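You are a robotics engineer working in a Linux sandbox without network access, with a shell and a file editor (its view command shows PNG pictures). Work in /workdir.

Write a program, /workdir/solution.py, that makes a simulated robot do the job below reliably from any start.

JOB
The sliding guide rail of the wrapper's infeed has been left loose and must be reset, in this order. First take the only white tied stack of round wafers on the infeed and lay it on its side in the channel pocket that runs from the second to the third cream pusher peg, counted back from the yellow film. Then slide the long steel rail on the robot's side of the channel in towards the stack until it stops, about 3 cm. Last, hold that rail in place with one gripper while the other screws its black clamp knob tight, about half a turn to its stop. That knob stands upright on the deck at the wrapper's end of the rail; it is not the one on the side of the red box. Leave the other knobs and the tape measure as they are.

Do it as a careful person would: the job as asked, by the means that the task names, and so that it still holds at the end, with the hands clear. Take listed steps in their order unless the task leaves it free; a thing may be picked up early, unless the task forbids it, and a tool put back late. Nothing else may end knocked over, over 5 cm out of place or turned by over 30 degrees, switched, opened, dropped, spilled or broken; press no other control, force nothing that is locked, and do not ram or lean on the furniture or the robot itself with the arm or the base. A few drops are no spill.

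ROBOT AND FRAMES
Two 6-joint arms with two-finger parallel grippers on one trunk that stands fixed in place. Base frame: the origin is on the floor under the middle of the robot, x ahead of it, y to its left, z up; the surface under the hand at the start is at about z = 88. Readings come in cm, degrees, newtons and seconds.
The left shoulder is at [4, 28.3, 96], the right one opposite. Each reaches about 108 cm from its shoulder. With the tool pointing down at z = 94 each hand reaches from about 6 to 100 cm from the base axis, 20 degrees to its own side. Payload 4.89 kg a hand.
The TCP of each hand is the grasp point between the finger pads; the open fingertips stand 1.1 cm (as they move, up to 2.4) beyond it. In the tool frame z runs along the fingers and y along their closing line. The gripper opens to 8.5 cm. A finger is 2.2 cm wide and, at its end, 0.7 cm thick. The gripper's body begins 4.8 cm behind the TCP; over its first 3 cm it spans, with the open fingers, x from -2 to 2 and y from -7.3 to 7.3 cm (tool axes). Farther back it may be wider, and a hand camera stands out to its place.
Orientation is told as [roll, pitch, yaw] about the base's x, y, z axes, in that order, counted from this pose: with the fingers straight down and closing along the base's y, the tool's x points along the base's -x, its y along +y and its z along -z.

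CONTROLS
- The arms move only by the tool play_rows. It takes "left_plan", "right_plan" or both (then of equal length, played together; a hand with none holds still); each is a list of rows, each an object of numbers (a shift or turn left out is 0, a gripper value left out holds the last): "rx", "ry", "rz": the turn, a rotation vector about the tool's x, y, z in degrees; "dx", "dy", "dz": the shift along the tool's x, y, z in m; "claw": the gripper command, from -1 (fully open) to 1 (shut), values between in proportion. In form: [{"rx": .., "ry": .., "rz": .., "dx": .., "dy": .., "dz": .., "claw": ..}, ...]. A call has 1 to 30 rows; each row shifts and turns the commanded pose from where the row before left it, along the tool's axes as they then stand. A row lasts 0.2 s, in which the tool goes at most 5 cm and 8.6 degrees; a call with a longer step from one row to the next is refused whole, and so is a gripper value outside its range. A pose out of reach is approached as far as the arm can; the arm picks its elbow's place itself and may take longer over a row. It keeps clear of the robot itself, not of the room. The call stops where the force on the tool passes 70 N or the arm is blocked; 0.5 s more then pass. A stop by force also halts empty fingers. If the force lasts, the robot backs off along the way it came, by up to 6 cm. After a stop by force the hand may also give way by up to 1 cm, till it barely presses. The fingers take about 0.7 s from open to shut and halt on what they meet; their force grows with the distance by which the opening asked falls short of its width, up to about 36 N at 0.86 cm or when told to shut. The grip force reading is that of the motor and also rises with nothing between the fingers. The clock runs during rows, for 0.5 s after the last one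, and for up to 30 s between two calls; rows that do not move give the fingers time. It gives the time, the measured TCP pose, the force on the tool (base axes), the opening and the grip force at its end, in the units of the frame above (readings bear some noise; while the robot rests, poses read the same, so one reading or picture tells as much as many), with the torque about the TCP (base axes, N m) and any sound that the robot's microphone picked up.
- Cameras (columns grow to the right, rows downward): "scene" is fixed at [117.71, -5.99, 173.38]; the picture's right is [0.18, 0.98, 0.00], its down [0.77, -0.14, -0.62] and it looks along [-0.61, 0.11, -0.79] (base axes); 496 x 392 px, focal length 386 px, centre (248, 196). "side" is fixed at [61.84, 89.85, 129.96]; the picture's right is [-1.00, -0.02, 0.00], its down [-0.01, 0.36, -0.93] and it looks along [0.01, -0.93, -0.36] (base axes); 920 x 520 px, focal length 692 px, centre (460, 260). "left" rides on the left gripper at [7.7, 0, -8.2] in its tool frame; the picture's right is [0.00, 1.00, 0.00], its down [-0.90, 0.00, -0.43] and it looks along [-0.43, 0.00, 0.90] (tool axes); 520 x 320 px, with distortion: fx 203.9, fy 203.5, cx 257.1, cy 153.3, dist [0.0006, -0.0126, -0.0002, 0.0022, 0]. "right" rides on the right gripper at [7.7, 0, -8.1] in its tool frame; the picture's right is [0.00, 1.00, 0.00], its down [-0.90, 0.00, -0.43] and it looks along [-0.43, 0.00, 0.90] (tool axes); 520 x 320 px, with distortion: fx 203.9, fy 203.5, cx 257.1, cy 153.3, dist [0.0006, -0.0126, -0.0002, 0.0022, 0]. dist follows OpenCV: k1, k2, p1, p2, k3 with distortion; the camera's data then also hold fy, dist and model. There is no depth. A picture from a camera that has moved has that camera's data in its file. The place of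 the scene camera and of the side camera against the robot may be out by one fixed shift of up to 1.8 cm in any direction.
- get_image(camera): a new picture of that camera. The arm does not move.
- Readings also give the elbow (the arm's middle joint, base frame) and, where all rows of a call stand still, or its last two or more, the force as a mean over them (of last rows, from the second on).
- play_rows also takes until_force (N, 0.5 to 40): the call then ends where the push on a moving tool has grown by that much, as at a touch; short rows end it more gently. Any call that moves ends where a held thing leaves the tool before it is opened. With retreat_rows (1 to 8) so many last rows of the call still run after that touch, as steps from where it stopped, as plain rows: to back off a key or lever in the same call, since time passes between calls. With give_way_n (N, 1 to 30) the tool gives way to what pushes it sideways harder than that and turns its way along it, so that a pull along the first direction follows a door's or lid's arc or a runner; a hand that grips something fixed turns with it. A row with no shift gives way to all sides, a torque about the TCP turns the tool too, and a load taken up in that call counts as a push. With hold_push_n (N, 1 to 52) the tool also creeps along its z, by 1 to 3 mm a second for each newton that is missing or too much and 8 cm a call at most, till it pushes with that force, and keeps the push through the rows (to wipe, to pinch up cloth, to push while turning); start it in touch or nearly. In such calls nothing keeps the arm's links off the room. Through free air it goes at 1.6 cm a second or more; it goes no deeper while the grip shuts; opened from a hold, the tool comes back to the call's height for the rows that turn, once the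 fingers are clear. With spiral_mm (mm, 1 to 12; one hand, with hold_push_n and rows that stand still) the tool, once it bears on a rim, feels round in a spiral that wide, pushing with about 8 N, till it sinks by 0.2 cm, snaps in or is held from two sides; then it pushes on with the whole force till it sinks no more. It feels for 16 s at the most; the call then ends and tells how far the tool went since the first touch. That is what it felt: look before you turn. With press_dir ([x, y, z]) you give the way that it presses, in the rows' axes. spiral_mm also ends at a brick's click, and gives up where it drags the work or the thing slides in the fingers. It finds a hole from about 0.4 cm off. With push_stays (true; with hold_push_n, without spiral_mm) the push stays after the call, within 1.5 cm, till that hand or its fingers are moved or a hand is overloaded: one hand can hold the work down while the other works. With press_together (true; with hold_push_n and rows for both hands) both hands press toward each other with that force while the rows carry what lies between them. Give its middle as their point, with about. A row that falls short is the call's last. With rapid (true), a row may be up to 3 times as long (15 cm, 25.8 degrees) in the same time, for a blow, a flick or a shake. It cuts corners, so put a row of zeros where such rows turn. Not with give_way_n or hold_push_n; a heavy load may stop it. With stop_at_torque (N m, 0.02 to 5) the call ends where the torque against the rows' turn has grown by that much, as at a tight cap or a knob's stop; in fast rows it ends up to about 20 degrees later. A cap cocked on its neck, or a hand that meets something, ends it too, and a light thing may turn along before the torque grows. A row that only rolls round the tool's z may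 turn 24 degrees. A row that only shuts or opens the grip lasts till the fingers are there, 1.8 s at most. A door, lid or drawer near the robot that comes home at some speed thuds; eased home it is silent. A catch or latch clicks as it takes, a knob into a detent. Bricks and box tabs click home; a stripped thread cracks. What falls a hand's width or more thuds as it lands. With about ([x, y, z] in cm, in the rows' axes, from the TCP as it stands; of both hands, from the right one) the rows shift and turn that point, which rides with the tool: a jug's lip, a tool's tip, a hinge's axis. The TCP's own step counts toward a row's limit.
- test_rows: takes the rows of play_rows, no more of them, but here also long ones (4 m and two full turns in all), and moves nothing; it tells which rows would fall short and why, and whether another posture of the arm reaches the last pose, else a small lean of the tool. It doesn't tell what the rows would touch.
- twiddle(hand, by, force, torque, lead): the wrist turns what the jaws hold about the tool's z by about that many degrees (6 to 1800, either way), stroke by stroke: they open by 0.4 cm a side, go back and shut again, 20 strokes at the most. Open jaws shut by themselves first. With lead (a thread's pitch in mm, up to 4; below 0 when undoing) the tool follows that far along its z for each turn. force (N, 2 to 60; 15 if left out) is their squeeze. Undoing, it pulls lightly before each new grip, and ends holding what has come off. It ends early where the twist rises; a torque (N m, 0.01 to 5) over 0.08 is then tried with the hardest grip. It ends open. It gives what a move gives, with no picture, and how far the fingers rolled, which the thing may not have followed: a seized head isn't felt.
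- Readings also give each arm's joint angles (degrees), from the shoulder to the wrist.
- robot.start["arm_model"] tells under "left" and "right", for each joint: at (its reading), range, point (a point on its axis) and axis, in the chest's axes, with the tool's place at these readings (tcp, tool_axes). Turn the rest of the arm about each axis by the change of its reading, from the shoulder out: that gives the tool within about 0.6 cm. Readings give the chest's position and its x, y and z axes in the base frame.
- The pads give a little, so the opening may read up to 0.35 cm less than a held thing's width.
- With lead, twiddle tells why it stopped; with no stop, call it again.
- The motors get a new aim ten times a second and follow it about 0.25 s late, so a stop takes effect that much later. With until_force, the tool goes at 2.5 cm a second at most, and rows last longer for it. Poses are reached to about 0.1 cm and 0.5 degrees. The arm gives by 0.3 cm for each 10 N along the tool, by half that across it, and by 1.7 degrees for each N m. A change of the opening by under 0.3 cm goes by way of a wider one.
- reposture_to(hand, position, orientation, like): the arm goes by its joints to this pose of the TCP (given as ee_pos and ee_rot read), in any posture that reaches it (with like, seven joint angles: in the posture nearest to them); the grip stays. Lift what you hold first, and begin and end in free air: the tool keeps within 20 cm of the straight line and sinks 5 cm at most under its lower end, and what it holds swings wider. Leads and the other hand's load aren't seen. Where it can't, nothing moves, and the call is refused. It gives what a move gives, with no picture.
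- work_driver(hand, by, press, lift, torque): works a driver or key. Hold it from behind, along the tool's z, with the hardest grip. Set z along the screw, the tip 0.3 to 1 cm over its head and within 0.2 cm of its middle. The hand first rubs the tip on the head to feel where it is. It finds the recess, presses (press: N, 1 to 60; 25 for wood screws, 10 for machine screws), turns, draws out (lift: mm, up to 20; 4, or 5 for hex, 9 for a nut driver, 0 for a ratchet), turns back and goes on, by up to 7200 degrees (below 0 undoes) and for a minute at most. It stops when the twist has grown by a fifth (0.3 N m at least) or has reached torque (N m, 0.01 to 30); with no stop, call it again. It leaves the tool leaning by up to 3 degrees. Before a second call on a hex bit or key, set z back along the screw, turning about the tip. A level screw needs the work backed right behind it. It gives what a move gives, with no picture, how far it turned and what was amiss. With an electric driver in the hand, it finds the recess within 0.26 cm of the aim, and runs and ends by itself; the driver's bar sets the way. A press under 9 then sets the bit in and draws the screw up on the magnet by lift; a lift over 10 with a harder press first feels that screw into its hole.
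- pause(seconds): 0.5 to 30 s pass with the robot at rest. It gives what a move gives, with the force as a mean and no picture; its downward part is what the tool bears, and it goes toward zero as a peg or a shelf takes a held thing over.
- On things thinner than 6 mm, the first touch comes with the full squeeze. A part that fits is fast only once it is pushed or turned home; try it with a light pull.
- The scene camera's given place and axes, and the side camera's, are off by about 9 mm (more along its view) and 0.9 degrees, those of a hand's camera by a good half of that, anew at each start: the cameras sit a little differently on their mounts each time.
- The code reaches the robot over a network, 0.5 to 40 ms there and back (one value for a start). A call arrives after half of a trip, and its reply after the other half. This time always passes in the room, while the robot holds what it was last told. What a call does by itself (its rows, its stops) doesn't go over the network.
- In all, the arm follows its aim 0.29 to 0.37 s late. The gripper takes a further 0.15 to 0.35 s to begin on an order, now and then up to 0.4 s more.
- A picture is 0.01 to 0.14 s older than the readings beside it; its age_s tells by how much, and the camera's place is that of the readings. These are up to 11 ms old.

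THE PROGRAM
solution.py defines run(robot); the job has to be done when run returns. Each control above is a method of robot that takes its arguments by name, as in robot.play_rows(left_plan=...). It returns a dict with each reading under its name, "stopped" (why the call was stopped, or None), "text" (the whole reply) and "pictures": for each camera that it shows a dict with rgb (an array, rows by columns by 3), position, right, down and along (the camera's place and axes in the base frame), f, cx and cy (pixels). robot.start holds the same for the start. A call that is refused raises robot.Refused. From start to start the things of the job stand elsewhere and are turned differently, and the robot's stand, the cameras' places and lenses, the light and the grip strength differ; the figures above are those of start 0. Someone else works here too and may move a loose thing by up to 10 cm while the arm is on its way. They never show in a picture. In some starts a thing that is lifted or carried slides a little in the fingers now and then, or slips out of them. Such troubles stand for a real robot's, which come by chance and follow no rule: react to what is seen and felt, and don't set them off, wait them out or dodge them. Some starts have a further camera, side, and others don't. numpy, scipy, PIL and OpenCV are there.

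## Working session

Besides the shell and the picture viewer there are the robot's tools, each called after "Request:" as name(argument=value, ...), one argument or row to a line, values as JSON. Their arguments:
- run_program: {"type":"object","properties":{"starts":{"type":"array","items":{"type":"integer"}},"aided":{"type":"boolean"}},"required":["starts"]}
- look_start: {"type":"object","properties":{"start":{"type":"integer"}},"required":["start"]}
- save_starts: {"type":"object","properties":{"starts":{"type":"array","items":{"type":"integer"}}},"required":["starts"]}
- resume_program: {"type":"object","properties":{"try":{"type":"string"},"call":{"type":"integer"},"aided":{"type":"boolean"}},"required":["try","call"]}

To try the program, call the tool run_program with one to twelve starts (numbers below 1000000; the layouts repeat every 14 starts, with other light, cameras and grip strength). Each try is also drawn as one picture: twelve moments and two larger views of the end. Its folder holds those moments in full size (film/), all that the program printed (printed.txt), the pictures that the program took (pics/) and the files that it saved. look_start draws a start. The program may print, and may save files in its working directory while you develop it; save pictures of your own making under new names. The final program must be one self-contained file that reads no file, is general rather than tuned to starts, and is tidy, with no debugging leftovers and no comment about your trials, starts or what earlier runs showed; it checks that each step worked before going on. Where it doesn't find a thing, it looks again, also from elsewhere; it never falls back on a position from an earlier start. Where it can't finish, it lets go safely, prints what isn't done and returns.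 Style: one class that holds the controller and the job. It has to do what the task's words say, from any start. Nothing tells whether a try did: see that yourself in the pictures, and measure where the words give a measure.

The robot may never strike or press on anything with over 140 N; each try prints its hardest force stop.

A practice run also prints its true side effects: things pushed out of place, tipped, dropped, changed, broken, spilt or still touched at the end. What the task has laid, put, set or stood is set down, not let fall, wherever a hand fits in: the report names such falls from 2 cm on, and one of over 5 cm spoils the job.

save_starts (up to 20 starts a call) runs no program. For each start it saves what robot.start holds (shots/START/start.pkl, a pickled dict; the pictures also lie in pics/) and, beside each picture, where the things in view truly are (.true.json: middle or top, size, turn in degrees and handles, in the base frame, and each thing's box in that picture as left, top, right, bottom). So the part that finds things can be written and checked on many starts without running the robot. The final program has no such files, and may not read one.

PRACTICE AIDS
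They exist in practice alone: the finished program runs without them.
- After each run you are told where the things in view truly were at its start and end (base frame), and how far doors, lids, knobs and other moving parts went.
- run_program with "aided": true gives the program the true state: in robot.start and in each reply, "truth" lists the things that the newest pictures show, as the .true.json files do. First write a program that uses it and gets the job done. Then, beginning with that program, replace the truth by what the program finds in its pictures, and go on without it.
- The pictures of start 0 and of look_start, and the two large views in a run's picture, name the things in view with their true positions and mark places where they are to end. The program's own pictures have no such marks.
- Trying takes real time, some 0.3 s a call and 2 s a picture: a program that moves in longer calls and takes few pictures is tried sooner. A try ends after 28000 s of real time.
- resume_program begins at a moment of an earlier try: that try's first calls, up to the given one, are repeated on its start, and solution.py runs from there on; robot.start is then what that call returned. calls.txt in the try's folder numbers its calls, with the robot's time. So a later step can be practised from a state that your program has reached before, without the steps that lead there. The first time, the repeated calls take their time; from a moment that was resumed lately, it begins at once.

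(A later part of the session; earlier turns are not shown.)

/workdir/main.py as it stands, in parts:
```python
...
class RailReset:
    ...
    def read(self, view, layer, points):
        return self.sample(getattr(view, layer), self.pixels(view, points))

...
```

```bash
cd /workdir && sed -n 1,450p main.py
```

```text
"""Resets the sliding guide rail on the infeed of a flow wrapper.

Lengths are in cm, angles in degrees and forces in N. Places are told in the deck frame: its origin lies
on the chain slot at deck height, x points across the channel away from the robot, y away from the film
and z up. A pose is a place with the tool's axes; a stack is x, y, z, yaw and pitch of its middle.
"""
from types import SimpleNamespace

import cv2
import numpy as np
from scipy.ndimage import map_coordinates
from scipy.optimize import least_squares
from scipy.spatial.transform import Rotation

JOB = ('laying the stack in its pocket', 'sliding the rail in', 'tightening the knob', 'the last check')
HANDS = ('left', 'right')
ACROSS, ALONG, UP = np.eye(3)

# The machine's parts and the stack.
DECK_Z = 88.0
SLOT_HALF, FAR_WALL = 0.7, 4.1
RAIL_WIDTH, RAIL_HEIGHT, RAIL_BEVEL, RAIL_TRAVEL = 6.5, 4.5, 0.25, 3.0
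PEG_HALF, PEG_HEIGHT = (0.5, 0.3), 3.8
KNOB_RADIUS, KNOB_HEIGHT, KNOB_LOBES, LOBE_DEPTH = 1.77, 3.6, 7, 0.15
STACK_RADIUS, STACK_HALF = 3.7, 4.5

# The gripper: how far its tips stand beyond the TCP by opening, and a finger's thickness by height.
FULL_OPENING = 8.5
TIP_REACH = ((0.0, 3.3, 6.5, 7.3, 8.5), (2.4, 2.33, 1.78, 1.54, 1.1))
FINGER_PROFILE = ((0.0, 0.6, 0.75, 3.8, 4.15, 4.5), (0.7, 0.7, 1.3, 1.3, 2.0, 3.1))
# Edges of an open finger's pad that its camera sees (first point, last point, samples), from the pad's face.
PAD_OUTLINE = (((1.065, 0.50, 0.82), (1.065, 0.10, 0.82), 4),
               ((0.80, -0.134, 0.82), (-0.70, -0.134, 0.82), 8),
               ((-1.017, -0.043, 0.32), (-1.017, -0.043, -2.48), 14),
               ((1.065, 0.647, 0.22), (1.065, 0.647, 0.67), 4))
# Convex parts of one half of the open gripper, as tool y and z.
GRIPPER_PARTS = (((4.1, 0.9), (5.2, 0.9), (5.7, 0.2), (5.9, -3.2), (4.1, -3.2)),
                 ((4.4, -2.9), (7.8, -3.3), (7.8, -6.0), (2.2, -6.0)),
                 ((0.0, -4.7), (2.6, -4.7), (3.5, -6.0), (0.0, -6.0)))

# How the job is done.
LOOK_X, LOOK_Z, CLOSE_Z = -7.0, 19.0, 15.0
LANE_X, CARRY_Z = -2.8, 8.4
LAY_X, LAY_LEAN = -0.5, 21.0
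MOST_PITCH, UPRIGHT = 20.0, -90.0
STACK_SEEN = 0.6
TOUCH_FORCE = 5.0
RAIL_FORCES, OVERRUN = (28.0, 35.0, 40.0), 1.5
KNOB_OPENING, KNOB_BITE = 6.0, 0.3
STIFF_TORQUE, MOST_TORQUE = 0.4, 1.5


def steps(low, high, step):
    return np.arange(low, high + step / 2, step)


def grid(*ranges):
    return np.stack(np.meshgrid(*ranges, indexing='ij'), -1)


def unit(vectors):
    return vectors / (np.linalg.norm(vectors, axis=-1, keepdims=True) + 1e-9)


def seen_mean(values, axis, least=0.0):
    """Mean of the finite values; NaN where no more than the share `least` of them is finite."""
    seen = np.isfinite(values)
    total = np.where(seen, values, 0).sum(axis)
    return np.where(seen.mean(axis) > least, total / np.maximum(seen.sum(axis), 1), np.nan)


def tool_axes(roll=0.0, pitch=0.0, yaw=0.0):
    return Rotation.from_euler('xyz', [roll, pitch, yaw], degrees=True).as_matrix() @ np.diag([-1.0, 1.0, -1.0])


def half_turn(angle):
    """The angle folded into -90 to 90."""
    return (angle + 90) % 180 - 90


class RailReset:
    """The controller and the job."""

    def __init__(self, robot):
        self.robot = robot
        self.state = robot.start
        self.origin, self.axes = DECK_Z * UP, np.eye(3)
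        self.aims = {hand: self.measured(hand) for hand in HANDS}
        self.mounts = {hand: np.zeros(6) for hand in HANDS}
        self.hidden = {}
        self.views = []
        self.film = self.pegs = self.pocket = self.rail_edge = self.carrier = None

    # ---------------------------------------------------------------- motion

    def to_base(self, points):
        return self.origin + np.asarray(points, float) @ self.axes.T

    def to_deck(self, points):
        return (np.asarray(points, float) - self.origin) @ self.axes

    def measured(self, hand):
        """The hand's pose in the base frame."""
        return np.array(self.state[hand + '_ee_pos'], float), tool_axes(*self.state[hand + '_ee_rot'])

    def pose(self, hand):
        """The hand's commanded pose in the deck frame."""
        place, tool = self.aims[hand]
        return self.to_deck(place), self.axes.T @ tool

    def opening(self, hand):
        return self.state[hand + '_grip_width']

    def rows(self, hand, goal, count):
        """Rows that take the hand straight to the goal."""
        place, tool = self.pose(hand)
        shift = (goal[0] - place) / count / 100
        turn = Rotation.from_matrix(tool.T @ goal[1]).as_rotvec() / count
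        shifts = [shift @ tool @ Rotation.from_rotvec(index * turn).as_matrix() for index in range(count)]
        keys = ('dx', 'dy', 'dz', 'rx', 'ry', 'rz')
        return [dict(zip(keys, np.r_[local, np.degrees(turn)].tolist())) for local in shifts]

    def move(self, goals, stride=4.0, **options):
        """Moves each hand straight to its goal pose; tells whether nothing ended the move early."""
        count = 1
        for hand, goal in goals.items():
            place, tool = self.pose(hand)
            angle = np.degrees(Rotation.from_matrix(tool.T @ goal[1]).magnitude())
            count = max(count, int(np.ceil(max(np.linalg.norm(goal[0] - place) / stride, angle / 8))))
        plans = {hand + '_plan': self.rows(hand, goal, count) for hand, goal in goals.items()}
        for first in range(0, count, 30):
            self.state = self.robot.play_rows(**{name: rows[first:first + 30] for name, rows in plans.items()},
                                              **options)
            if self.state['stopped'] or 'out of reach' in self.state['text']:
                self.settle(*goals)
                return False
        self.aims.update({hand: (self.to_base(place), self.axes @ tool) for hand, (place, tool) in goals.items()})
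        return True

    def shift(self, hand, offset, stride=4.0, **options):
        place, tool = self.pose(hand)
        return self.move({hand: (place + offset, tool)}, stride, **options)

    def feel(self, hand, goal, force=TOUCH_FORCE):
        """Moves gently towards the goal till something is touched; returns how far it fell short."""
        self.move({hand: goal}, 0.5, until_force=force)
        return np.linalg.norm(goal[0] - self.pose(hand)[0])

    def approach(self, hand, goal):
        """Feels along the tool to the goal, correcting its line on the way; tells whether it got there."""
        place, tool = goal
        if self.feel(hand, (place - 3 * tool[:, 2], tool)) > 0.2:
            return False
        self.settle(hand)
        return self.feel(hand, goal) < 0.5

    def settle(self, *hands):
        """Lets the arms come to rest and takes the hands' measured poses as the commanded ones."""
        self.state = self.robot.pause(seconds=0.5)
        self.aims.update({hand: self.measured(hand) for hand in hands})

    def reachable(self, hand, goal):
        reply = self.robot.test_rows(**{hand + '_plan': self.rows(hand, goal, 4)})
        return 'every row is in reach' in reply['text']

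    def grip(self, hand, opening):
        self.state = self.robot.play_rows(**{hand + '_plan': [{'claw': 1 - 2 * opening / FULL_OPENING}]})

    def holds(self, hand, width):
        return abs(self.opening(hand) - width) < 0.45

    def holds_stack(self, hand):
        """The wafers are fanned, so a grip askew is wider than they are."""
        return -0.45 < self.opening(hand) - 2 * STACK_RADIUS < 0.8

    def draw_back(self, hand):
        """Draws the loosened fingers up in their own plane and opens them fully."""
        across = self.pose(hand)[1][:, 1]
        self.shift(hand, 8 * unit(UP - across[2] * across), 1.5)
        self.grip(hand, FULL_OPENING)
        self.settle(hand)

    def release(self, hand, opening=FULL_OPENING):
        self.grip(hand, opening)
        self.draw_back(hand)

    @staticmethod
    def overhead(y, x=LOOK_X):
        return np.array([x, y, LOOK_Z]), tool_axes()

    def parked(self, hand):
        """A pose that is clear of the machine and of the other arm's work."""
        return self.overhead(self.film + (90 if hand == 'left' else 25), -28)

    # ---------------------------------------------------------------- cameras

    def add_view(self, hand, picture):
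        rgb = picture['rgb'].astype(np.float32)
        self.views.append(SimpleNamespace(hand=hand, picture=picture, rgb=rgb, grey=rgb.mean(axis=2)))
        return self.views[-1]

    def look(self, goals):
        """Takes the open hands to the goals and returns a view from each."""
        self.move(goals)
        self.settle(*goals)
        views = [self.add_view(hand, self.robot.get_image(camera=hand)['pictures'][hand]) for hand in goals]
        return [self.add_layers(view) for view in views] if self.hidden else views

    @staticmethod
    def camera_pose(picture, mount):
        axes = np.array([picture['right'], picture['down'], picture['along']], float)
        place = np.array(picture['position'], float) + mount[:3] @ axes
        return place, Rotation.from_rotvec(mount[3:], degrees=True).as_matrix() @ axes

    @staticmethod
    def lens(picture, points):
        """Pixels of points that are given in the camera's axes."""
        depth = np.maximum(points[..., 2], 1e-3)
        x, y = points[..., 0] / depth, points[..., 1] / depth
        k1, k2, p1, p2, k3 = picture.get('dist', np.zeros(5))
        r2 = np.minimum(x * x + y * y, 3.0)
        gain = 1 + r2 * (k1 + r2 * (k2 + r2 * k3))
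        u = x * gain + 2 * p1 * x * y + p2 * (r2 + 2 * x * x)
        v = y * gain + 2 * p2 * x * y + p1 * (r2 + 2 * y * y)
        return np.stack([picture['cx'] + picture['f'] * u, picture['cy'] + picture.get('fy', picture['f']) * v], -1)

    def project(self, picture, mount, points):
        place, axes = self.camera_pose(picture, mount)
        return self.lens(picture, (points - place) @ axes.T)

    def pixels(self, view, points):
        return self.project(view.picture, self.mounts[view.hand], self.to_base(points))

    def eye(self, view):
        return self.to_deck(self.camera_pose(view.picture, self.mounts[view.hand])[0])

    @staticmethod
    def sample(image, pixels):
        return map_coordinates(image, [pixels[..., 1], pixels[..., 0]], order=1, mode='constant', cval=np.nan)

    def read(self, view, layer, points):
        return self.sample(getattr(view, layer), self.pixels(view, points))

    def calibrate(self, hand):
        """Finds how the hand's camera really sits on its mount from the outline of the finger pads."""
        start = self.robot.start
        picture, tcp, tool = start['pictures'][hand], start[hand + '_ee_pos'], tool_axes(*start[hand + '_ee_rot'])
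        points, ahead = [], []
        for first, last, count in PAD_OUTLINE:
            for side in (1, -1):
                edge = (np.linspace(first, last, count) + ALONG * start[hand + '_grip_width'] / 2) * [1, side, 1]
                points.append(edge)
                ahead.append(edge + 0.01 * side * (edge[-1] - edge[0]))
        points, ahead = (tcp + np.vstack(part) @ tool.T for part in (points, ahead))

        def outline(mount):
            pixels = self.project(picture, mount, points)
            return pixels, unit(self.project(picture, mount, ahead) - pixels)[:, ::-1] * [-1, 1]

        greys = [cv2.GaussianBlur(view.grey, (0, 0), 0.7) for view in self.views if view.hand == hand]
        level = np.log(np.mean(greys, axis=0) + 20)
        place, axes = self.camera_pose(picture, np.zeros(6))
        shifts = grid(steps(-1.2, 1.2, 0.1), steps(-1.2, 1.2, 0.1), steps(-2.6, 2.6, 0.2)).reshape(-1, 1, 3)
        pixels, normals = self.lens(picture, (points - place) @ axes.T - shifts), outline(np.zeros(6))[1]
        contrast = self.sample(level, pixels + 2 * normals) - self.sample(level, pixels - 2 * normals)
        mount = np.r_[shifts[np.nan_to_num(contrast).clip(-0.4, 0.4).mean(axis=1).argmax(), 0], 0, 0, 0]
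        offsets, spread = steps(-3, 3, 0.1), np.array([0.3, 0.3, 0.7, 0.3, 0.3, 0.3])
        for _ in range(2):
            pixels, normals = outline(mount)
            probes, step = pixels[:, None] + offsets[:, None] * normals[:, None], 0.7 * normals[:, None]
            outer, inner = np.nan_to_num([[self.sample(grey, probes + k * step) for grey in greys] for k in (1, -1)])
            glare = outer.max(axis=2, keepdims=True) > 0.9 * np.max(greys)
            rise = np.where(glare, 0.02, 1) * (outer - inner)
            rise = rise.sum(axis=0)
            weight = np.maximum(rise - 0.6 * rise.max(axis=1, keepdims=True), 0) + 1e-9
            edges = pixels + normals * (weight @ offsets / weight.sum(axis=1))[:, None]
            mount = least_squares(lambda m: np.r_[((outline(m)[0] - edges) * normals).sum(axis=1) / 0.8, m / spread],
                                  mount, loss='soft_l1').x
        self.mounts[hand] = mount

        mask = np.zeros(level.shape, np.uint8)
        for part in GRIPPER_PARTS:
            for side in (1, -1):
                corners = tcp + np.array([(x, side * y, z) for x in (-1.4, 1.4) for y, z in part]) @ tool.T
                hull = cv2.convexHull(self.project(picture, mount, corners).round().astype(np.int32))
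                cv2.fillConvexPoly(mask, hull, 1)
        self.hidden[hand] = cv2.dilate(mask, np.ones((7, 7), np.uint8)) > 0

    def add_layers(self, view):
        """Adds maps of brightness, cream tint, rib direction and wafer texture; NaN behind the gripper."""
        def blur(image, sigma):
            return cv2.GaussianBlur(np.ascontiguousarray(image, np.float32), (0, 0), sigma)

        free = np.where(self.hidden[view.hand], np.nan, 1).astype(np.float32)
        level, colour = np.log(view.grey + 10), np.log(view.rgb + 10)
        view.level = level * free
        view.cream = (colour[..., 1] - 0.25 * colour[..., 0] - 0.75 * colour[..., 2]) * free
        fine = blur(level, 0.6) - blur(level, 2.5)
        slope = (cv2.Sobel(fine, -1, 1, 0, scale=0.125) + 1j * cv2.Sobel(fine, -1, 0, 1, scale=0.125)) ** 2
        view.ribs = (blur(slope.real, 1.2) + 1j * blur(slope.imag, 1.2)) / (blur(abs(slope), 1.2) + 0.012 ** 2) * free
        level = blur(level, 0.5)
        crest = cv2.morphologyEx(level, cv2.MORPH_CLOSE, cv2.getStructuringElement(cv2.MORPH_ELLIPSE, (5, 5)))
        grooves = blur(np.minimum(crest - level, 0.15), 2)
        view.wafer = (grooves / 0.05).clip(0, 1) * ((crest - np.nanmedian(view.level) + 0.1) / 0.4).clip(0, 1) * free
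        return view

    # ---------------------------------------------------------------- finding things

    @staticmethod
    def climb(score, start, spans, rounds=5):
        """Best parameters near the start and their score, by ever finer grids."""
        best, spans = np.array(start, float), np.array(spans, float)
        offsets = np.linspace(-1, 1, 5 if np.count_nonzero(spans) < 4 else 3)
        for _ in range(rounds):
            trials = best + grid(*[span * offsets if span else [0] for span in spans]).reshape(-1, len(best))
            values = np.nan_to_num(score(trials), nan=-1.0)
            best, spans = trials[values.argmax()], spans / 2
        return best, values.max()

    @staticmethod
    def peaks(trials, values, count, apart):
        """The best few trials that lie apart from each other."""
        values, found = np.nan_to_num(values, nan=-1.0), []
        for _ in range(count):
            found.append(trials[values.argmax()])
            values = np.where(np.linalg.norm(trials[:, :2] - found[-1][:2], axis=1) < apart, -2.0, values)
        return found

    def align_with_slot(self, views, xs, angles):
        """Lays the deck frame on the dark chain slot; tells whether it was seen."""
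        best = -np.inf, None, None
        for angle in angles:
            turn = Rotation.from_euler('z', angle, degrees=True).as_matrix()
            points = grid(xs, steps(-45, 55, 1.0), [0.0])[:, :, 0] @ turn.T
            level = np.hstack([self.read(view, 'level', points) for view in views])
            darker = np.minimum(level[:-24], level[24:] + 0.2) - level[6:-18]
            score = np.nan_to_num(seen_mean(darker.clip(-0.2, 0.9), 1, 0.15))
            if score.max() > best[0]:
                edge = np.nan_to_num(seen_mean(np.diff(level[score.argmax():][:8], axis=0), 1))
                weight = np.maximum(0.5 * edge.min() - edge, 0) + 1e-9
                near_edge = xs[score.argmax()] + 0.05 + 0.1 * weight @ np.arange(7) / weight.sum()
                best = score.max(), turn @ ACROSS * (near_edge + SLOT_HALF), turn
        if best[0] < 0.4:
            return False
        self.origin, self.axes = self.to_base(best[1]), self.axes @ best[2]
        return True

    def film_mouth(self, views):
        """Where along the channel the yellow film comes down to it, or None; its mirror images lie lower."""
        points = grid([0.0], steps(-110, 20, 1.0), steps(5, 12, 0.5))[0]
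        shares = []
        for view in views:
            red, green, blue = np.moveaxis(view.rgb, 2, 0)
            yellow = (red > 50) & (blue < 0.45 * red) & (green > 0.55 * red) & (green < 0.98 * red)
            shares.append(np.nan_to_num(self.sample(yellow.astype(np.float32), self.pixels(view, points))).mean(axis=1))
        covered = np.convolve(np.max(shares, axis=0), np.ones(3) / 3, 'same') > 0.25
        return points[covered, 0, 1].max() if covered.any() else None

    def peg_score(self, views, feet):
        body = feet[..., None, :] + np.linspace(0.25, 1, 6)[:, None] * UP * PEG_HEIGHT
        top = body[..., -1:, :]
        scores = []
        for view in views:
            side = 0.95 * unit(np.cross(UP, feet - self.eye(view)))[..., None, :]
            middle, one, other = (self.read(view, 'cream', body + k * side) for k in (0, 1, -1))
            tint = ((middle - np.maximum(one, other)) / 0.06).clip(-1, 1)
            inner = self.read(view, 'level', top + grid([-0.25, 0.25], [-0.15, 0.15], [0]).reshape(-1, 3))
            outer = self.read(view, 'level', top + [[0.9, 0, 0], [0, 0.7, 0], [0, -0.7, 0], [-0.9, 0, 0]])
            shine = ((inner.mean(axis=-1, keepdims=True) - outer) / 0.4).clip(-1, 1)
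            scores.append(0.6 * tint.mean(axis=-1) + 0.4 * shine.mean(axis=-1))
        return seen_mean(np.array(scores), 0)

    def find_pegs(self, views):
        """The evenly spaced pegs, counted back from the film; None unless the first three show."""
        ys = steps(self.film + 2, self.film + 130, 0.1)
        score = np.nan_to_num(self.peg_score(views, ys[:, None] * ALONG))
        trials = grid(steps(0, 1, 0.004), steps(15, 30, 0.02)).reshape(-1, 2)
        chains = ys[0] + (trials[:, :1] + np.arange(8)) * trials[:, 1:]
        pegs = chains[np.interp(chains[:, :5], ys, score).sum(axis=1).argmax()]
        return pegs if np.interp(pegs[:3], ys, score).min() > 0.2 else None

    def find_rail_edge(self, views):
        """x of the sliding rail's inner face, from the bright lines of its two bevels, or None."""
        xs = steps(-16.5, -3.4, 0.05)
        points = grid(xs, steps(self.pegs[1] - 10, self.pegs[3], 0.5), [RAIL_HEIGHT])[:, :, 0]
        level = np.hstack([self.read(view, 'level', points) for view in views])
        brighter = [seen_mean((level[7:-7] - beside).clip(-0.1, 0.1), 1) for beside in (level[:-14], level[14:])]
        ridge = np.convolve(np.nan_to_num(np.minimum(*brighter)).clip(0), np.hanning(11) / 5, 'same')
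        apart = round((RAIL_WIDTH - 2 * RAIL_BEVEL) / 0.05)
        score = np.sqrt(ridge[apart:] * ridge[:-apart])
        return xs[7 + apart + score.argmax()] + RAIL_BEVEL if score.max() > 0.006 else None

    def knob_score(self, view, trials):
        """How well an upright star knob at each x, y and turn fits the view."""
        around = np.linspace(0, 2 * np.pi, 6 * KNOB_LOBES, endpoint=False)
        radius = KNOB_RADIUS + LOBE_DEPTH * np.cos(KNOB_LOBES * around)
        normal = around + np.arctan2(LOBE_DEPTH * KNOB_LOBES * np.sin(KNOB_LOBES * around), radius)
        centre = (trials * [1, 1, 0] + KNOB_HEIGHT * UP)[:, None]

        def ray(angles):
            angles = angles + np.radians(trials[:, 2:])
            return np.stack([np.cos(angles), np.sin(angles), np.zeros_like(angles)], -1)

        rim, out = centre + radius[:, None] * ray(around), 0.14 * ray(normal)
        edge = self.read(view, 'level', rim + out) - self.read(view, 'level', rim - out)
        face = self.read(view, 'level', centre + np.resize([0.5, 1.25, 1.25], len(around))[:, None] * ray(around))
        rough = np.minimum(abs(face - face.mean(axis=-1, keepdims=True)) / 0.3, 1)
        return np.tanh(edge / 0.25).mean(axis=-1) - rough.mean(axis=-1)

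    def knob_in(self, view, xs, ys):
        trials = grid(xs, ys, np.arange(4) * 90 / KNOB_LOBES).reshape(-1, 3)
        fits = [self.climb(lambda near: self.knob_score(view, near), start, [0.3, 0.3, 12])
                for start in self.peaks(trials, self.knob_score(view, trials), 4, 1.0)]
        return max(fits, key=lambda fit: fit[1])

    def knob_from_above(self, knob):
        """x, y and the lobes' angle of the knob in a close view from above its supposed place, or None."""
        view, = self.look({'right': (np.array([knob[0] + 3, knob[1], 12]), tool_axes())})
        (x, y, _), score = self.knob_in(view, knob[0] + steps(-1, 1, 0.2), knob[1] + steps(-1, 1, 0.2))
        around = np.radians(np.arange(0, 360, 2))
        rim = [x, y, KNOB_HEIGHT] + KNOB_RADIUS * np.c_[np.cos(around), np.sin(around), 0 * around]
        lobes = -self.read(view, 'level', rim) @ np.exp(1j * KNOB_LOBES * around)
        return np.array([x, y, np.angle(lobes, deg=True) / KNOB_LOBES]) if score > 0.12 else None

    def find_knob(self):
        """The clamp knob that stands on the deck behind the rail's end."""
        x = self.rail_edge - RAIL_WIDTH - 3.5
        for dx, dy in ((3, 14), (6, 10), (0, 18), (3, 30)):
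            view, = self.look({'right': (np.array([x + dx, self.pegs[0] + dy, 15]), tool_axes())})
            knob, score = self.knob_in(view, steps(x - 2.5, x + 2, 0.2), steps(self.pegs[0] + 2, self.pegs[1] + 8, 0.2))
            knob = self.knob_from_above(knob) if score > 0 else None
            if knob is not None:
                return knob
        raise RuntimeError('the clamp knob was not found')

    def stack_score(self, views, stacks):
        """How well each stack fits the views: ribs across its axis, edges round it, a plain upper end."""
        yaw, pitch = np.radians(stacks[:, 3:]).T
        axis = np.stack([np.cos(yaw) * np.cos(pitch), np.sin(yaw) * np.cos(pitch), -np.sin(pitch)], -1)[:, None, None]
        centre = stacks[:, None, None, :3]
        along = np.linspace(-0.9, 0.9, 11)[:, None, None] * STACK_HALF * axis
        both, sweep = np.array([[-1], [1]]), np.radians(np.linspace(-57, 57, 7))[:, None]
        ends, circle = both[:, None] * axis, np.radians(np.arange(0, 360, 20))[:, None]
        upper_end = centre + STACK_HALF * axis * np.sign(axis[..., 2:])

        def stripes(view, points, direction):
            """How clearly the picture is striped along the lines that the points form in that direction."""
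            pixels = self.pixels(view, points)
            tangent = unit(np.gradient(pixels, axis=direction)) @ [1, -1j]
            return -seen_mean((self.sample(view.ribs, pixels) * tangent ** 2).real, (1, 2))
```

```bash
cd /workdir && sed -n 451,900p main.py
```

```text
        def contrast(view, points, out):
            step = self.read(view, 'level', points - 0.2 * out) - self.read(view, 'level', points + 0.2 * out)
            return np.tanh(step / 0.2)

        scores = []
        for view in views:
            sight = self.eye(view) - centre
            side = unit(np.cross(axis, sight))
            front = np.cross(side, axis)
            arc = centre + STACK_RADIUS * (np.cos(sweep) * front + np.sin(sweep) * side)
            graze = np.minimum(STACK_RADIUS / (sight * front).sum(axis=-1, keepdims=True), 1)
            out = graze * front + np.sqrt(1 - graze ** 2) * both * side
            flanks = centre + along + STACK_RADIUS * out
            body = (0.4 * seen_mean(self.read(view, 'wafer', arc + along), (1, 2), 0.7)
                    + 0.4 * stripes(view, arc + along, 2))
            edges = (0.3 * stripes(view, flanks, 1) + 0.3 * stripes(view, flanks + 0.3 * out, 1)
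                     + 0.2 * seen_mean(abs(seen_mean(contrast(view, flanks, out), 1)), 1)
                     + 0.15 * seen_mean(contrast(view, arc + STACK_HALF * ends, ends), (1, 2)))
            spokes = np.cos(circle) * front + np.sin(circle) * side
            face = self.read(view, 'level', upper_end + np.array([1.6, 2.9])[:, None, None] * spokes)
            rough = abs(face - seen_mean(face, (1, 2))[:, None, None]).clip(0, 0.2)
            face = (1.3 * seen_mean(contrast(view, upper_end + STACK_RADIUS * spokes, 1.7 * spokes), (1, 2), 0.6)
                    - 2.5 * seen_mean(rough, (1, 2)))
            share = (axis[..., 2] * (unit(self.eye(view) - upper_end) * axis).sum(axis=-1)).clip(0)[:, 0, 0]
            scores.append((1 - share) * (body + edges * (body / 0.25).clip(0, 1)) + share * np.nan_to_num(face))
        return seen_mean(np.array(scores), 0)

    def fit_stack(self, views, guess):
        """The stack near the guess and its score; one that lies flat or stands upright keeps doing so."""
        flat, upright = guess[2] == STACK_RADIUS, guess[4] == UPRIGHT
        spans = [0.8, 0.8, 1, 0, 0] if upright else [0.8, 0.8, 0, 8, 0] if flat else [0.8, 0.8, 1, 8, 12]
        return self.climb(lambda stacks: self.stack_score(views, stacks), guess, spans)

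    def ribbed_spots(self, views):
        """The two places on the infeed that look most like wafers."""
        spots = grid(steps(-30, 12, 1.0), steps(self.film + 5, self.film + 150, 1.0), [6.5]).reshape(-1, 3)
        patch = spots[:, None] + grid(steps(-2, 2, 1.0), steps(-2, 2, 1.0), [0]).reshape(-1, 3)
        texture = seen_mean(np.array([seen_mean(self.read(view, 'wafer', patch), 1, 0.7) for view in views]), 0)
        return self.peaks(spots, texture, 2, 5.0)

    def stack_in(self, views, spots):
        """The likeliest stack near the spots or upright in the channel, and its score; flat if in doubt."""
        def best_of(trials):
            trials = np.reshape(trials, (-1, 5))
            return self.fit_stack(views, trials[np.nan_to_num(self.stack_score(views, trials)).argmax()])

        def lying(height, pitches):
            return [grid(x + steps(-2.8, 2.8, 0.7), y + steps(-3, 3, 1.0), [height], steps(-90, 78, 12), pitches)
                    for x, y, *_ in spots]

        flat = best_of(lying(STACK_RADIUS, [0]))
        ys = self.eye(views[0])[1] + steps(-20, 20, 0.5)
        others = (best_of(grid(steps(-3.5, 0.5, 0.5), ys, [STACK_HALF - 0.7], [0], [UPRIGHT])),
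                  best_of(lying(STACK_RADIUS + 1.5, [-22, 22])), best_of(lying(STACK_RADIUS + RAIL_HEIGHT, [0])))
        clearly = [(stack, score) for stack, score in others
                   if score > flat[1] + 0.05 and (stack[2] > STACK_RADIUS + 0.7 or stack[4] == UPRIGHT)]
        return max([flat, *clearly], key=lambda fit: fit[1])

    def hand_over(self, y):
        """The hand that serves the channel at y; the other is taken out of its way."""
        hand, other = HANDS if self.to_base(y * ALONG)[1] > 0 else HANDS[::-1]
        self.move({other: self.parked(other)})
        return hand

    def look_closely(self, stack):
        """Two low views of the stack's place, far enough apart to tell its height."""
        y = max(stack[1], self.pegs[1])
        hand, x = self.hand_over(y), min(stack[0] - 1, LOOK_X + 4)
        self.move({hand: self.overhead(y, x)})
        return [self.look({hand: (np.array([x, y + offset, CLOSE_Z]), tool_axes())})[0] for offset in (-4, 4)]

    def find_stack(self, near):
        """The stack and close views of it; the search begins at the given y."""
        places = [(near, LOOK_X), *((y, x) for x in (LOOK_X, LOOK_X - 14) for y in self.pegs[1:6] + 10)]
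        for y, x in places:
            y = max(y, self.pegs[1])
            views = self.look({self.hand_over(y): self.overhead(y, x)})
            stack, score = self.stack_in(views, self.ribbed_spots(views))
            for _ in range(2 if score > STACK_SEEN / 2 else 0):
                views, guess = self.look_closely(stack), stack
                stack, score = self.stack_in(views, [guess])
                if score < STACK_SEEN:
                    break
                if np.linalg.norm(stack[:2] - guess[:2]) < 2.5:
                    return stack, views
        raise RuntimeError('the wafer stack was not found')

    def find_channel(self):
        for hand in HANDS:
            self.add_view(hand, self.robot.start['pictures'][hand])
        for x in (58, 72, 82, 64):
            views = self.look({'left': (np.array([x, 32, 28]), tool_axes()),
                               'right': (np.array([x, -8, 28]), tool_axes())})
            if len(self.views) > 2 * len(HANDS):
                for hand in HANDS:
                    self.calibrate(hand)
                if self.align_with_slot([self.add_layers(view) for view in views],
                                        steps(x - 14, x + 20, 0.1), steps(-10, 10, 1)):
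                    return
        raise RuntimeError('the channel was not found')

    def find_film(self):
        views = []
        for x, y, yaw in ((-20, -14, -45), (-14, -14, -65), (-26, -18, -30), (-8, -8, -80)):
            views += self.look({'right': (np.array([x, y, 28]), tool_axes(pitch=-25, yaw=yaw))})
            self.film = self.film_mouth(views)
            if self.film is not None and len(views) > 1:
                return
        raise RuntimeError('the film was not found')

    def overviews(self):
        """Yields views of the channel from above, each time with more from other places."""
        views = []
        for x, shift in ((LOOK_X, 0), (LOOK_X + 3, 6), (LOOK_X - 3, -5)):
            for y in (self.film + 46 + shift, self.film + 26 + shift):
                views += self.look({'left': self.overhead(y + 45, x), 'right': self.overhead(y, x)})
            yield views

    def survey(self):
        """Finds the channel, the film, the pegs and the rail; returns about where along them the stack lies."""
        self.find_channel()
        self.find_film()
        for views in self.overviews():
            for hand in HANDS:
                self.calibrate(hand)
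            if self.align_with_slot(views, steps(-3, 4, 0.1), steps(-1, 1, 0.1)):
                self.pegs = self.find_pegs(views)
                self.rail_edge = None if self.pegs is None else self.find_rail_edge(views)
                if self.rail_edge is not None:
                    self.pocket = self.pegs[1:3].mean()
                    return self.ribbed_spots(views)[0][1]
        raise RuntimeError('the pegs and the rail were not found')

    # ---------------------------------------------------------------- the stack

    @staticmethod
    def finger_points(opening):
        """Points on the tips and backs of both fingers, in the tool's axes."""
        heights = np.r_[steps(0, 1.5, 0.25), steps(2, 4.5, 0.3125)]
        thickness = np.r_[0, 0.35, np.interp(heights, *FINGER_PROFILE)]
        depths = np.interp(opening, *TIP_REACH) - np.r_[0, 0, heights]
        return np.array([(x, side * (opening / 2 + y), z) for side in (1, -1) for x in (-1.1, 0, 1.1)
                         for y, z in zip(thickness, depths)])

    def clearance(self, points):
        """Signed distance of each point from the rails and the nearest peg."""
        peg = self.pegs[abs(self.pegs - points[..., 1].mean()).argmin()]
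        boxes = [((x, peg, 0), (RAIL_WIDTH / 2, 100, RAIL_HEIGHT))
                 for x in (self.rail_edge - RAIL_WIDTH / 2, FAR_WALL + RAIL_WIDTH / 2)]
        boxes.append(((0, peg, 0), (*PEG_HALF, PEG_HEIGHT)))
        gaps = [abs(points - centre) - half for centre, half in boxes]
        return np.min([np.linalg.norm(gap.clip(0), axis=-1) + gap.max(axis=-1).clip(max=0) for gap in gaps], axis=0)

    @staticmethod
    def skew(stack):
        """By how much the stack is steeper than the hand will follow."""
        return stack[4] - np.clip(stack[4], -MOST_PITCH, MOST_PITCH)

    def grasps(self, stack):
        """Places, tool axes and openings that get round the stack clear of the rails and pegs, the best first.

        The fingers close across the stack's axis; a steep stack is taken askew, near its upper end.
        """
        lying = Rotation.from_euler('yz', stack[[4, 3]], degrees=True).as_matrix()
        skew = self.skew(stack)
        trials = grid(steps(-2, 2, 1.0), steps(-0.3, 0.3, 0.1), steps(0.4, 1.2, 0.1)).reshape(-1, 3)
        along, aside, depth = trials.T
        on_axis = stack[:3] + np.outer(along - 2.3 * np.sin(np.radians(skew)), lying[:, 0])
        offsets = trials * [0, 1, 1] - np.interp(2 * STACK_RADIUS, *TIP_REACH) * UP
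        found = []
        for lean in steps(-27, 27, 3):
            tool = lying @ Rotation.from_euler('x', lean, degrees=True).as_matrix() @ tool_axes(pitch=-skew)
            places, best = on_axis + offsets @ tool.T, (-np.inf,)
            for opening in (FULL_OPENING, 8.2, 7.9):
                fingers = np.vstack([self.finger_points(opening), self.finger_points(2 * STACK_RADIUS)])
                room = self.clearance(places[:, None] + fingers @ tool.T).min(axis=1)
                slack = opening / 2 - STACK_RADIUS - abs(aside)
                merit = (4 * np.minimum(room, 0.22) + 1.5 * np.minimum(room, 0.35) + 0.3 * np.minimum(room, 0.8)
                         + 2 * np.minimum(slack, 0.2) + slack + 1.5 * np.minimum(depth, 0.7) + 0.5 * depth
                         - 0.04 * abs(along) - 0.002 * abs(lean) + 0.4 * min(tool[0, 2], 0.2))
                index = merit.argmax()
                if merit[index] > best[0]:
                    best = merit[index], room[index], (places[index], tool, opening)
            found.append(best)
        return [grasp for _, room, grasp in sorted(found, key=lambda best: -best[0]) if room > -0.1]

    def plan_grasp(self, hand, stack):
        """The best grasp that the hand can come straight in to, or None."""
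        for place, tool, opening in self.grasps(stack):
            if all(self.reachable(hand, (place - back * tool[:, 2], tool)) for back in (8.5, 0)):
                return place, tool, opening
        return None

    def pick_stack(self, hand, stack, views):
        """Grips the stack; returns it as last seen, or None if it has to be found anew."""
        grasp = self.plan_grasp(hand, stack)
        if grasp:
            place, tool, _ = grasp
            closer, = self.look({hand: (place - 8.5 * tool[:, 2], tool)})
            again, score = self.fit_stack([closer], stack)
            moved = np.linalg.norm(np.cross(unit(stack[:3] - self.eye(closer)), again[:3] - stack[:3]))
            if score < STACK_SEEN or moved > 1.2 or abs(again[3] - stack[3]) > 12:
                return None
            stack = self.fit_stack([*views, closer, closer], stack)[0]
            grasp = self.plan_grasp(hand, stack)
        if grasp:
            place, tool, opening = grasp
            self.grip(hand, opening)
            self.move({hand: (place - 7 * tool[:, 2], tool)}, 1.0)
            if self.approach(hand, (place, tool)):
                self.grip(hand, 0)
                if self.holds_stack(hand):
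                    return stack
            self.release(hand, opening)
        if self.rail_edge < stack[0] < FAR_WALL:
            self.nudge(hand, stack)
        return None

    def nudge(self, hand, stack):
        """Pushes the stack to where the fingers have more room: away from a peg, or from the rail to the slot."""
        off_peg = stack[1] - self.pegs[abs(self.pegs - stack[1]).argmin()]
        if abs(off_peg) < STACK_HALF + 0.7:
            way, behind, distance = np.copysign(ALONG, off_peg), STACK_HALF + 3.3, STACK_HALF + 2.5 - abs(off_peg)
        elif stack[0] < -0.8 and abs(stack[3]) > 65:
            way, behind, distance = ACROSS, STACK_RADIUS + 1.1, -stack[0]
        else:
            return
        touch, tool = np.r_[stack[:2], RAIL_HEIGHT + 2.7] - behind * way, tool_axes(pitch=-15 * abs(way[1]))
        self.move({hand: (touch - 2.5 * way - 8 * tool[:, 2], tool)})
        self.grip(hand, STACK_HALF)
        if self.feel(hand, (touch - 2.5 * way, tool)) < 0.5:
            self.feel(hand, (touch + distance * way, tool), 2 * TOUCH_FORCE)
            self.shift(hand, -way)
        self.draw_back(hand)

    def path_to_pocket(self, hand, stack, middle):
        """Places of the held stack, tool axes and strides that take it low along the channel to the pocket."""
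        x, y, z = stack[:3]
        side = 1 if stack[3] > 0 else -1
        picked, tool = self.pose(hand)[1], tool_axes(-side * LAY_LEAN, 0, side * 90)
        nearer = 1 if hand == 'left' else -1
        spots = [self.pocket + nearer * offset for offset in (0, 1, 2, 3, self.pegs[1] - self.pegs[0] - 3.5)]
        goal = next((spot for spot in spots
                     if self.reachable(hand, ([LAY_X + 1, spot, CARRY_Z] - tool @ middle, tool))), spots[-1])
        lifted = CARRY_Z if self.rail_edge < x < FAR_WALL and z < STACK_RADIUS + 2 else CARRY_Z + 1.5
        return (((x, y, lifted), picked, 1.0), ((LANE_X, y, lifted), tool, 1.0),
                ((LANE_X, goal, CARRY_Z), tool, 2.0), ((LAY_X, goal, CARRY_Z), tool, 1.0))

    def path_to_level(self, hand, stack):
        """The same for a stack that stood or leant: it is turned onto its side between the nearest pegs.

        Over the pocket the wrist leans only a little towards the film, which overhangs the channel.
        """
        side = 1 if (hand == 'left' if stack[4] == UPRIGHT else stack[3] > 0) else -1
        gaps = (self.pegs[1:-1] + self.pegs[2:]) / 2
        y = gaps[abs(gaps - stack[1]).argmin()]
        y, most_lean = (y + 3, 32) if side < 0 and y < self.pegs[2] else (y, 50)
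        picked = self.pose(hand)[1]
        level = tool_axes(-side * 8, np.clip(-self.skew(stack), -25, most_lean), side * 90)
        free = (self.rail_edge + FAR_WALL) / 2 + 0.3, y, stack[2] + 3
        return (stack[:3] + 3 * UP, picked, 1.0), (free, picked, 1.0), (free, level, 1.0)

    def carry_stack(self, hand, stack):
        """Carries the held stack while it stays in the fingers and meets nothing; tells whether it can be laid."""
        place, tool = self.pose(hand)
        middle = (stack[:3] - place) @ tool * [1, 0, 1]
        steep = abs(self.skew(stack)) > 8
        path = self.path_to_level(hand, stack) if steep else self.path_to_pocket(hand, stack, middle)
        for point, axes, stride in path:
            if not (self.move({hand: (point - axes @ middle, axes)}, stride) and self.holds_stack(hand)):
                return False
        return not steep

    def set_down(self):
        """Lowers the stack till it touches and lets go; tells whether it was held till then."""
        hand, self.carrier = self.carrier, None
        if self.holds_stack(hand):
            place, tool = self.pose(hand)
            self.feel(hand, (place * [1, 1, 0] + 3 * UP, tool))
        held = self.holds_stack(hand)
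        if held:
            self.release(hand, min(self.opening(hand) + 0.75, FULL_OPENING))
        else:
            self.shift(hand, 4 * UP, 1.0)
            self.release(hand)
        return held

    def in_pocket(self, stack):
        room = (self.pegs[2] - self.pegs[1]) / 2 - STACK_HALF - 1.2
        return (abs(stack[1] - self.pocket) < room and -1.5 < stack[0] < 1 and stack[2] < STACK_RADIUS + 0.5
                and abs(half_turn(stack[3] - 90)) < 5 and abs(stack[4]) < 5)

    def lay_stack(self, near, redo=False):
        """Lays the stack in the pocket till pictures show it there; one that fell or tipped in is laid anew."""
        for _ in range(16):
            stack, views = self.find_stack(near)
            if self.in_pocket(stack) and not redo:
                return
            hand, redo = views[0].hand, False
            stack = self.pick_stack(hand, stack, views)
            if stack is not None:
                self.carrier = hand
                carried = self.carry_stack(hand, stack)
                redo = not (self.set_down() and carried)
            place = self.pose(hand)[0]
            self.shift(hand, (LOOK_Z - place[2]) * UP)
            near = place[1]
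        raise RuntimeError('the stack could not be laid in the pocket')

    # ---------------------------------------------------------------- the rail and the knob

    def grip_rail(self):
        """Grips the rail from above with the left hand, beside the pocket and between two pegs."""
        self.move({'right': self.parked('right')})
        tool = tool_axes(yaw=90)
        for offset in (6, 11, 16):
            place = np.array([self.rail_edge - RAIL_WIDTH / 2, self.pegs[2] + offset, RAIL_HEIGHT - 0.3])
            self.move({'left': (place + 12 * UP, tool)})
            self.move({'left': (place + 6 * UP, tool)})
            if self.approach('left', (place, tool)):
                self.grip('left', 0)
                if self.holds('left', RAIL_WIDTH):
                    return
            self.release('left')
        raise RuntimeError('the rail could not be gripped')

    def push_rail(self):
        """Pushes the gripped rail in; tells whether it went its whole way and came to a stop."""
        self.settle('left')
        place, tool = self.pose('left')
        for force in RAIL_FORCES:
            short = self.feel('left', (place + (RAIL_TRAVEL + OVERRUN) * ACROSS, tool), force)
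            if 0.2 < short < OVERRUN + 0.15:
                return self.holds('left', RAIL_WIDTH)
        return False

    def slide_rail(self):
        """Slides the rail in and keeps it there; if it stops early, it is drawn back and the stack laid anew."""
        for attempt in range(3):
            if attempt:
                self.lay_stack(self.pocket, redo=True)
            self.grip_rail()
            place, tool = self.pose('left')
            if self.push_rail():
                self.shift('left', 0.2 * ACROSS)
                return
            self.feel('left', (place - OVERRUN * ACROSS, tool), RAIL_FORCES[0])
            self.release('left')
        raise RuntimeError('the rail did not come to its stop')

    def twist(self, angle):
        """Turns the gripped knob clockwise till it stiffens, then on by a lobe with one pad pressed behind it."""
        row = [{'rz': 7.0}]
        self.robot.play_rows(right_plan=row * round(angle / 7), stop_at_torque=STIFF_TORQUE)
        self.robot.play_rows(right_plan=[{'dy': KNOB_BITE / 100}])
        self.state = self.robot.play_rows(right_plan=row * round(360 / KNOB_LOBES / 7 + 1), about=[0, -KNOB_BITE, 0],
                                          stop_at_torque=MOST_TORQUE)

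    def stroke(self, knob, angle):
        """Grips the knob, turns it by up to the angle and lets go; tells whether it had hold."""
        place, tool = np.array([*knob[:2], KNOB_HEIGHT + 0.4]), tool_axes(yaw=angle / 2)
        self.move({'right': (place + 6 * UP, tool)})
        self.grip('right', KNOB_OPENING)
        held = self.approach('right', (place, tool))
        if held:
            self.grip('right', 0)
            held = self.holds('right', 2 * (KNOB_RADIUS + LOBE_DEPTH))
        if held:
            self.twist(angle)
        self.grip('right', KNOB_OPENING)
        self.settle('right')
        self.draw_back('right')
        return held

    def tighten_knob(self, knob):
        """Screws the knob down until a picture shows that a further stroke does not move its lobes on."""
        pitch = 360 / KNOB_LOBES
        for count, angle in enumerate((180, 90, 90, 90, 90, 90)):
            if not self.holds('left', RAIL_WIDTH):
                raise RuntimeError('the rail is no longer held')
            held = self.stroke(knob, angle)
            seen = self.knob_from_above(knob)
            if seen is not None:
                advance = (knob[2] - seen[2] + pitch / 2) % pitch - pitch / 2
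                knob = seen
                if held and count > 0 and abs(advance) < 2.5:
                    return
        raise RuntimeError('the knob was not seen to come to its stop')

    def let_go(self):
        """Frees both hands and takes them clear of the machine."""
        if self.carrier:
            self.set_down()
        for hand in HANDS:
            if self.pose(hand)[0][2] < 10:
                self.release(hand)
        if self.pegs is not None:
            self.move({hand: self.parked(hand) for hand in HANDS})

    def inspect(self):
        """The steps that a last look does not show to have held."""
        edges = map(self.find_rail_edge, self.overviews())
        slid = any(edge is not None and edge > self.rail_edge + RAIL_TRAVEL - 0.6 for edge in edges)
        laid = self.in_pocket(self.find_stack(self.pocket)[0])
        return [step for step, seen in zip(JOB, (laid, slid)) if not seen]

    def run(self):
        to_do = list(JOB)
        try:
            near = self.survey()
            knob = self.find_knob()
            self.lay_stack(near)
            to_do.pop(0)
            self.slide_rail()
            to_do.pop(0)
            self.tighten_knob(knob)
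            to_do.pop(0)
            self.release('left')
            to_do = self.inspect()
        except (RuntimeError, self.robot.Refused) as trouble:
            print('Stopped: %s.' % trouble)
        try:
            self.let_go()
        except self.robot.Refused as trouble:
            print('Stopped: %s.' % trouble)
            to_do.append('taking the hands clear')
        print('Not done: %s.' % ', '.join(to_do) if to_do else 'Done.')


def run(robot):
    RailReset(robot).run()
```

```bash
cd /workdir && cp main.py solution.py && cp main.py dev/main_025.py && cmp main.py solution.py && python -c "import ast;ast.parse(open('solution.py').read())" && echo ok
```

```text
ok
```

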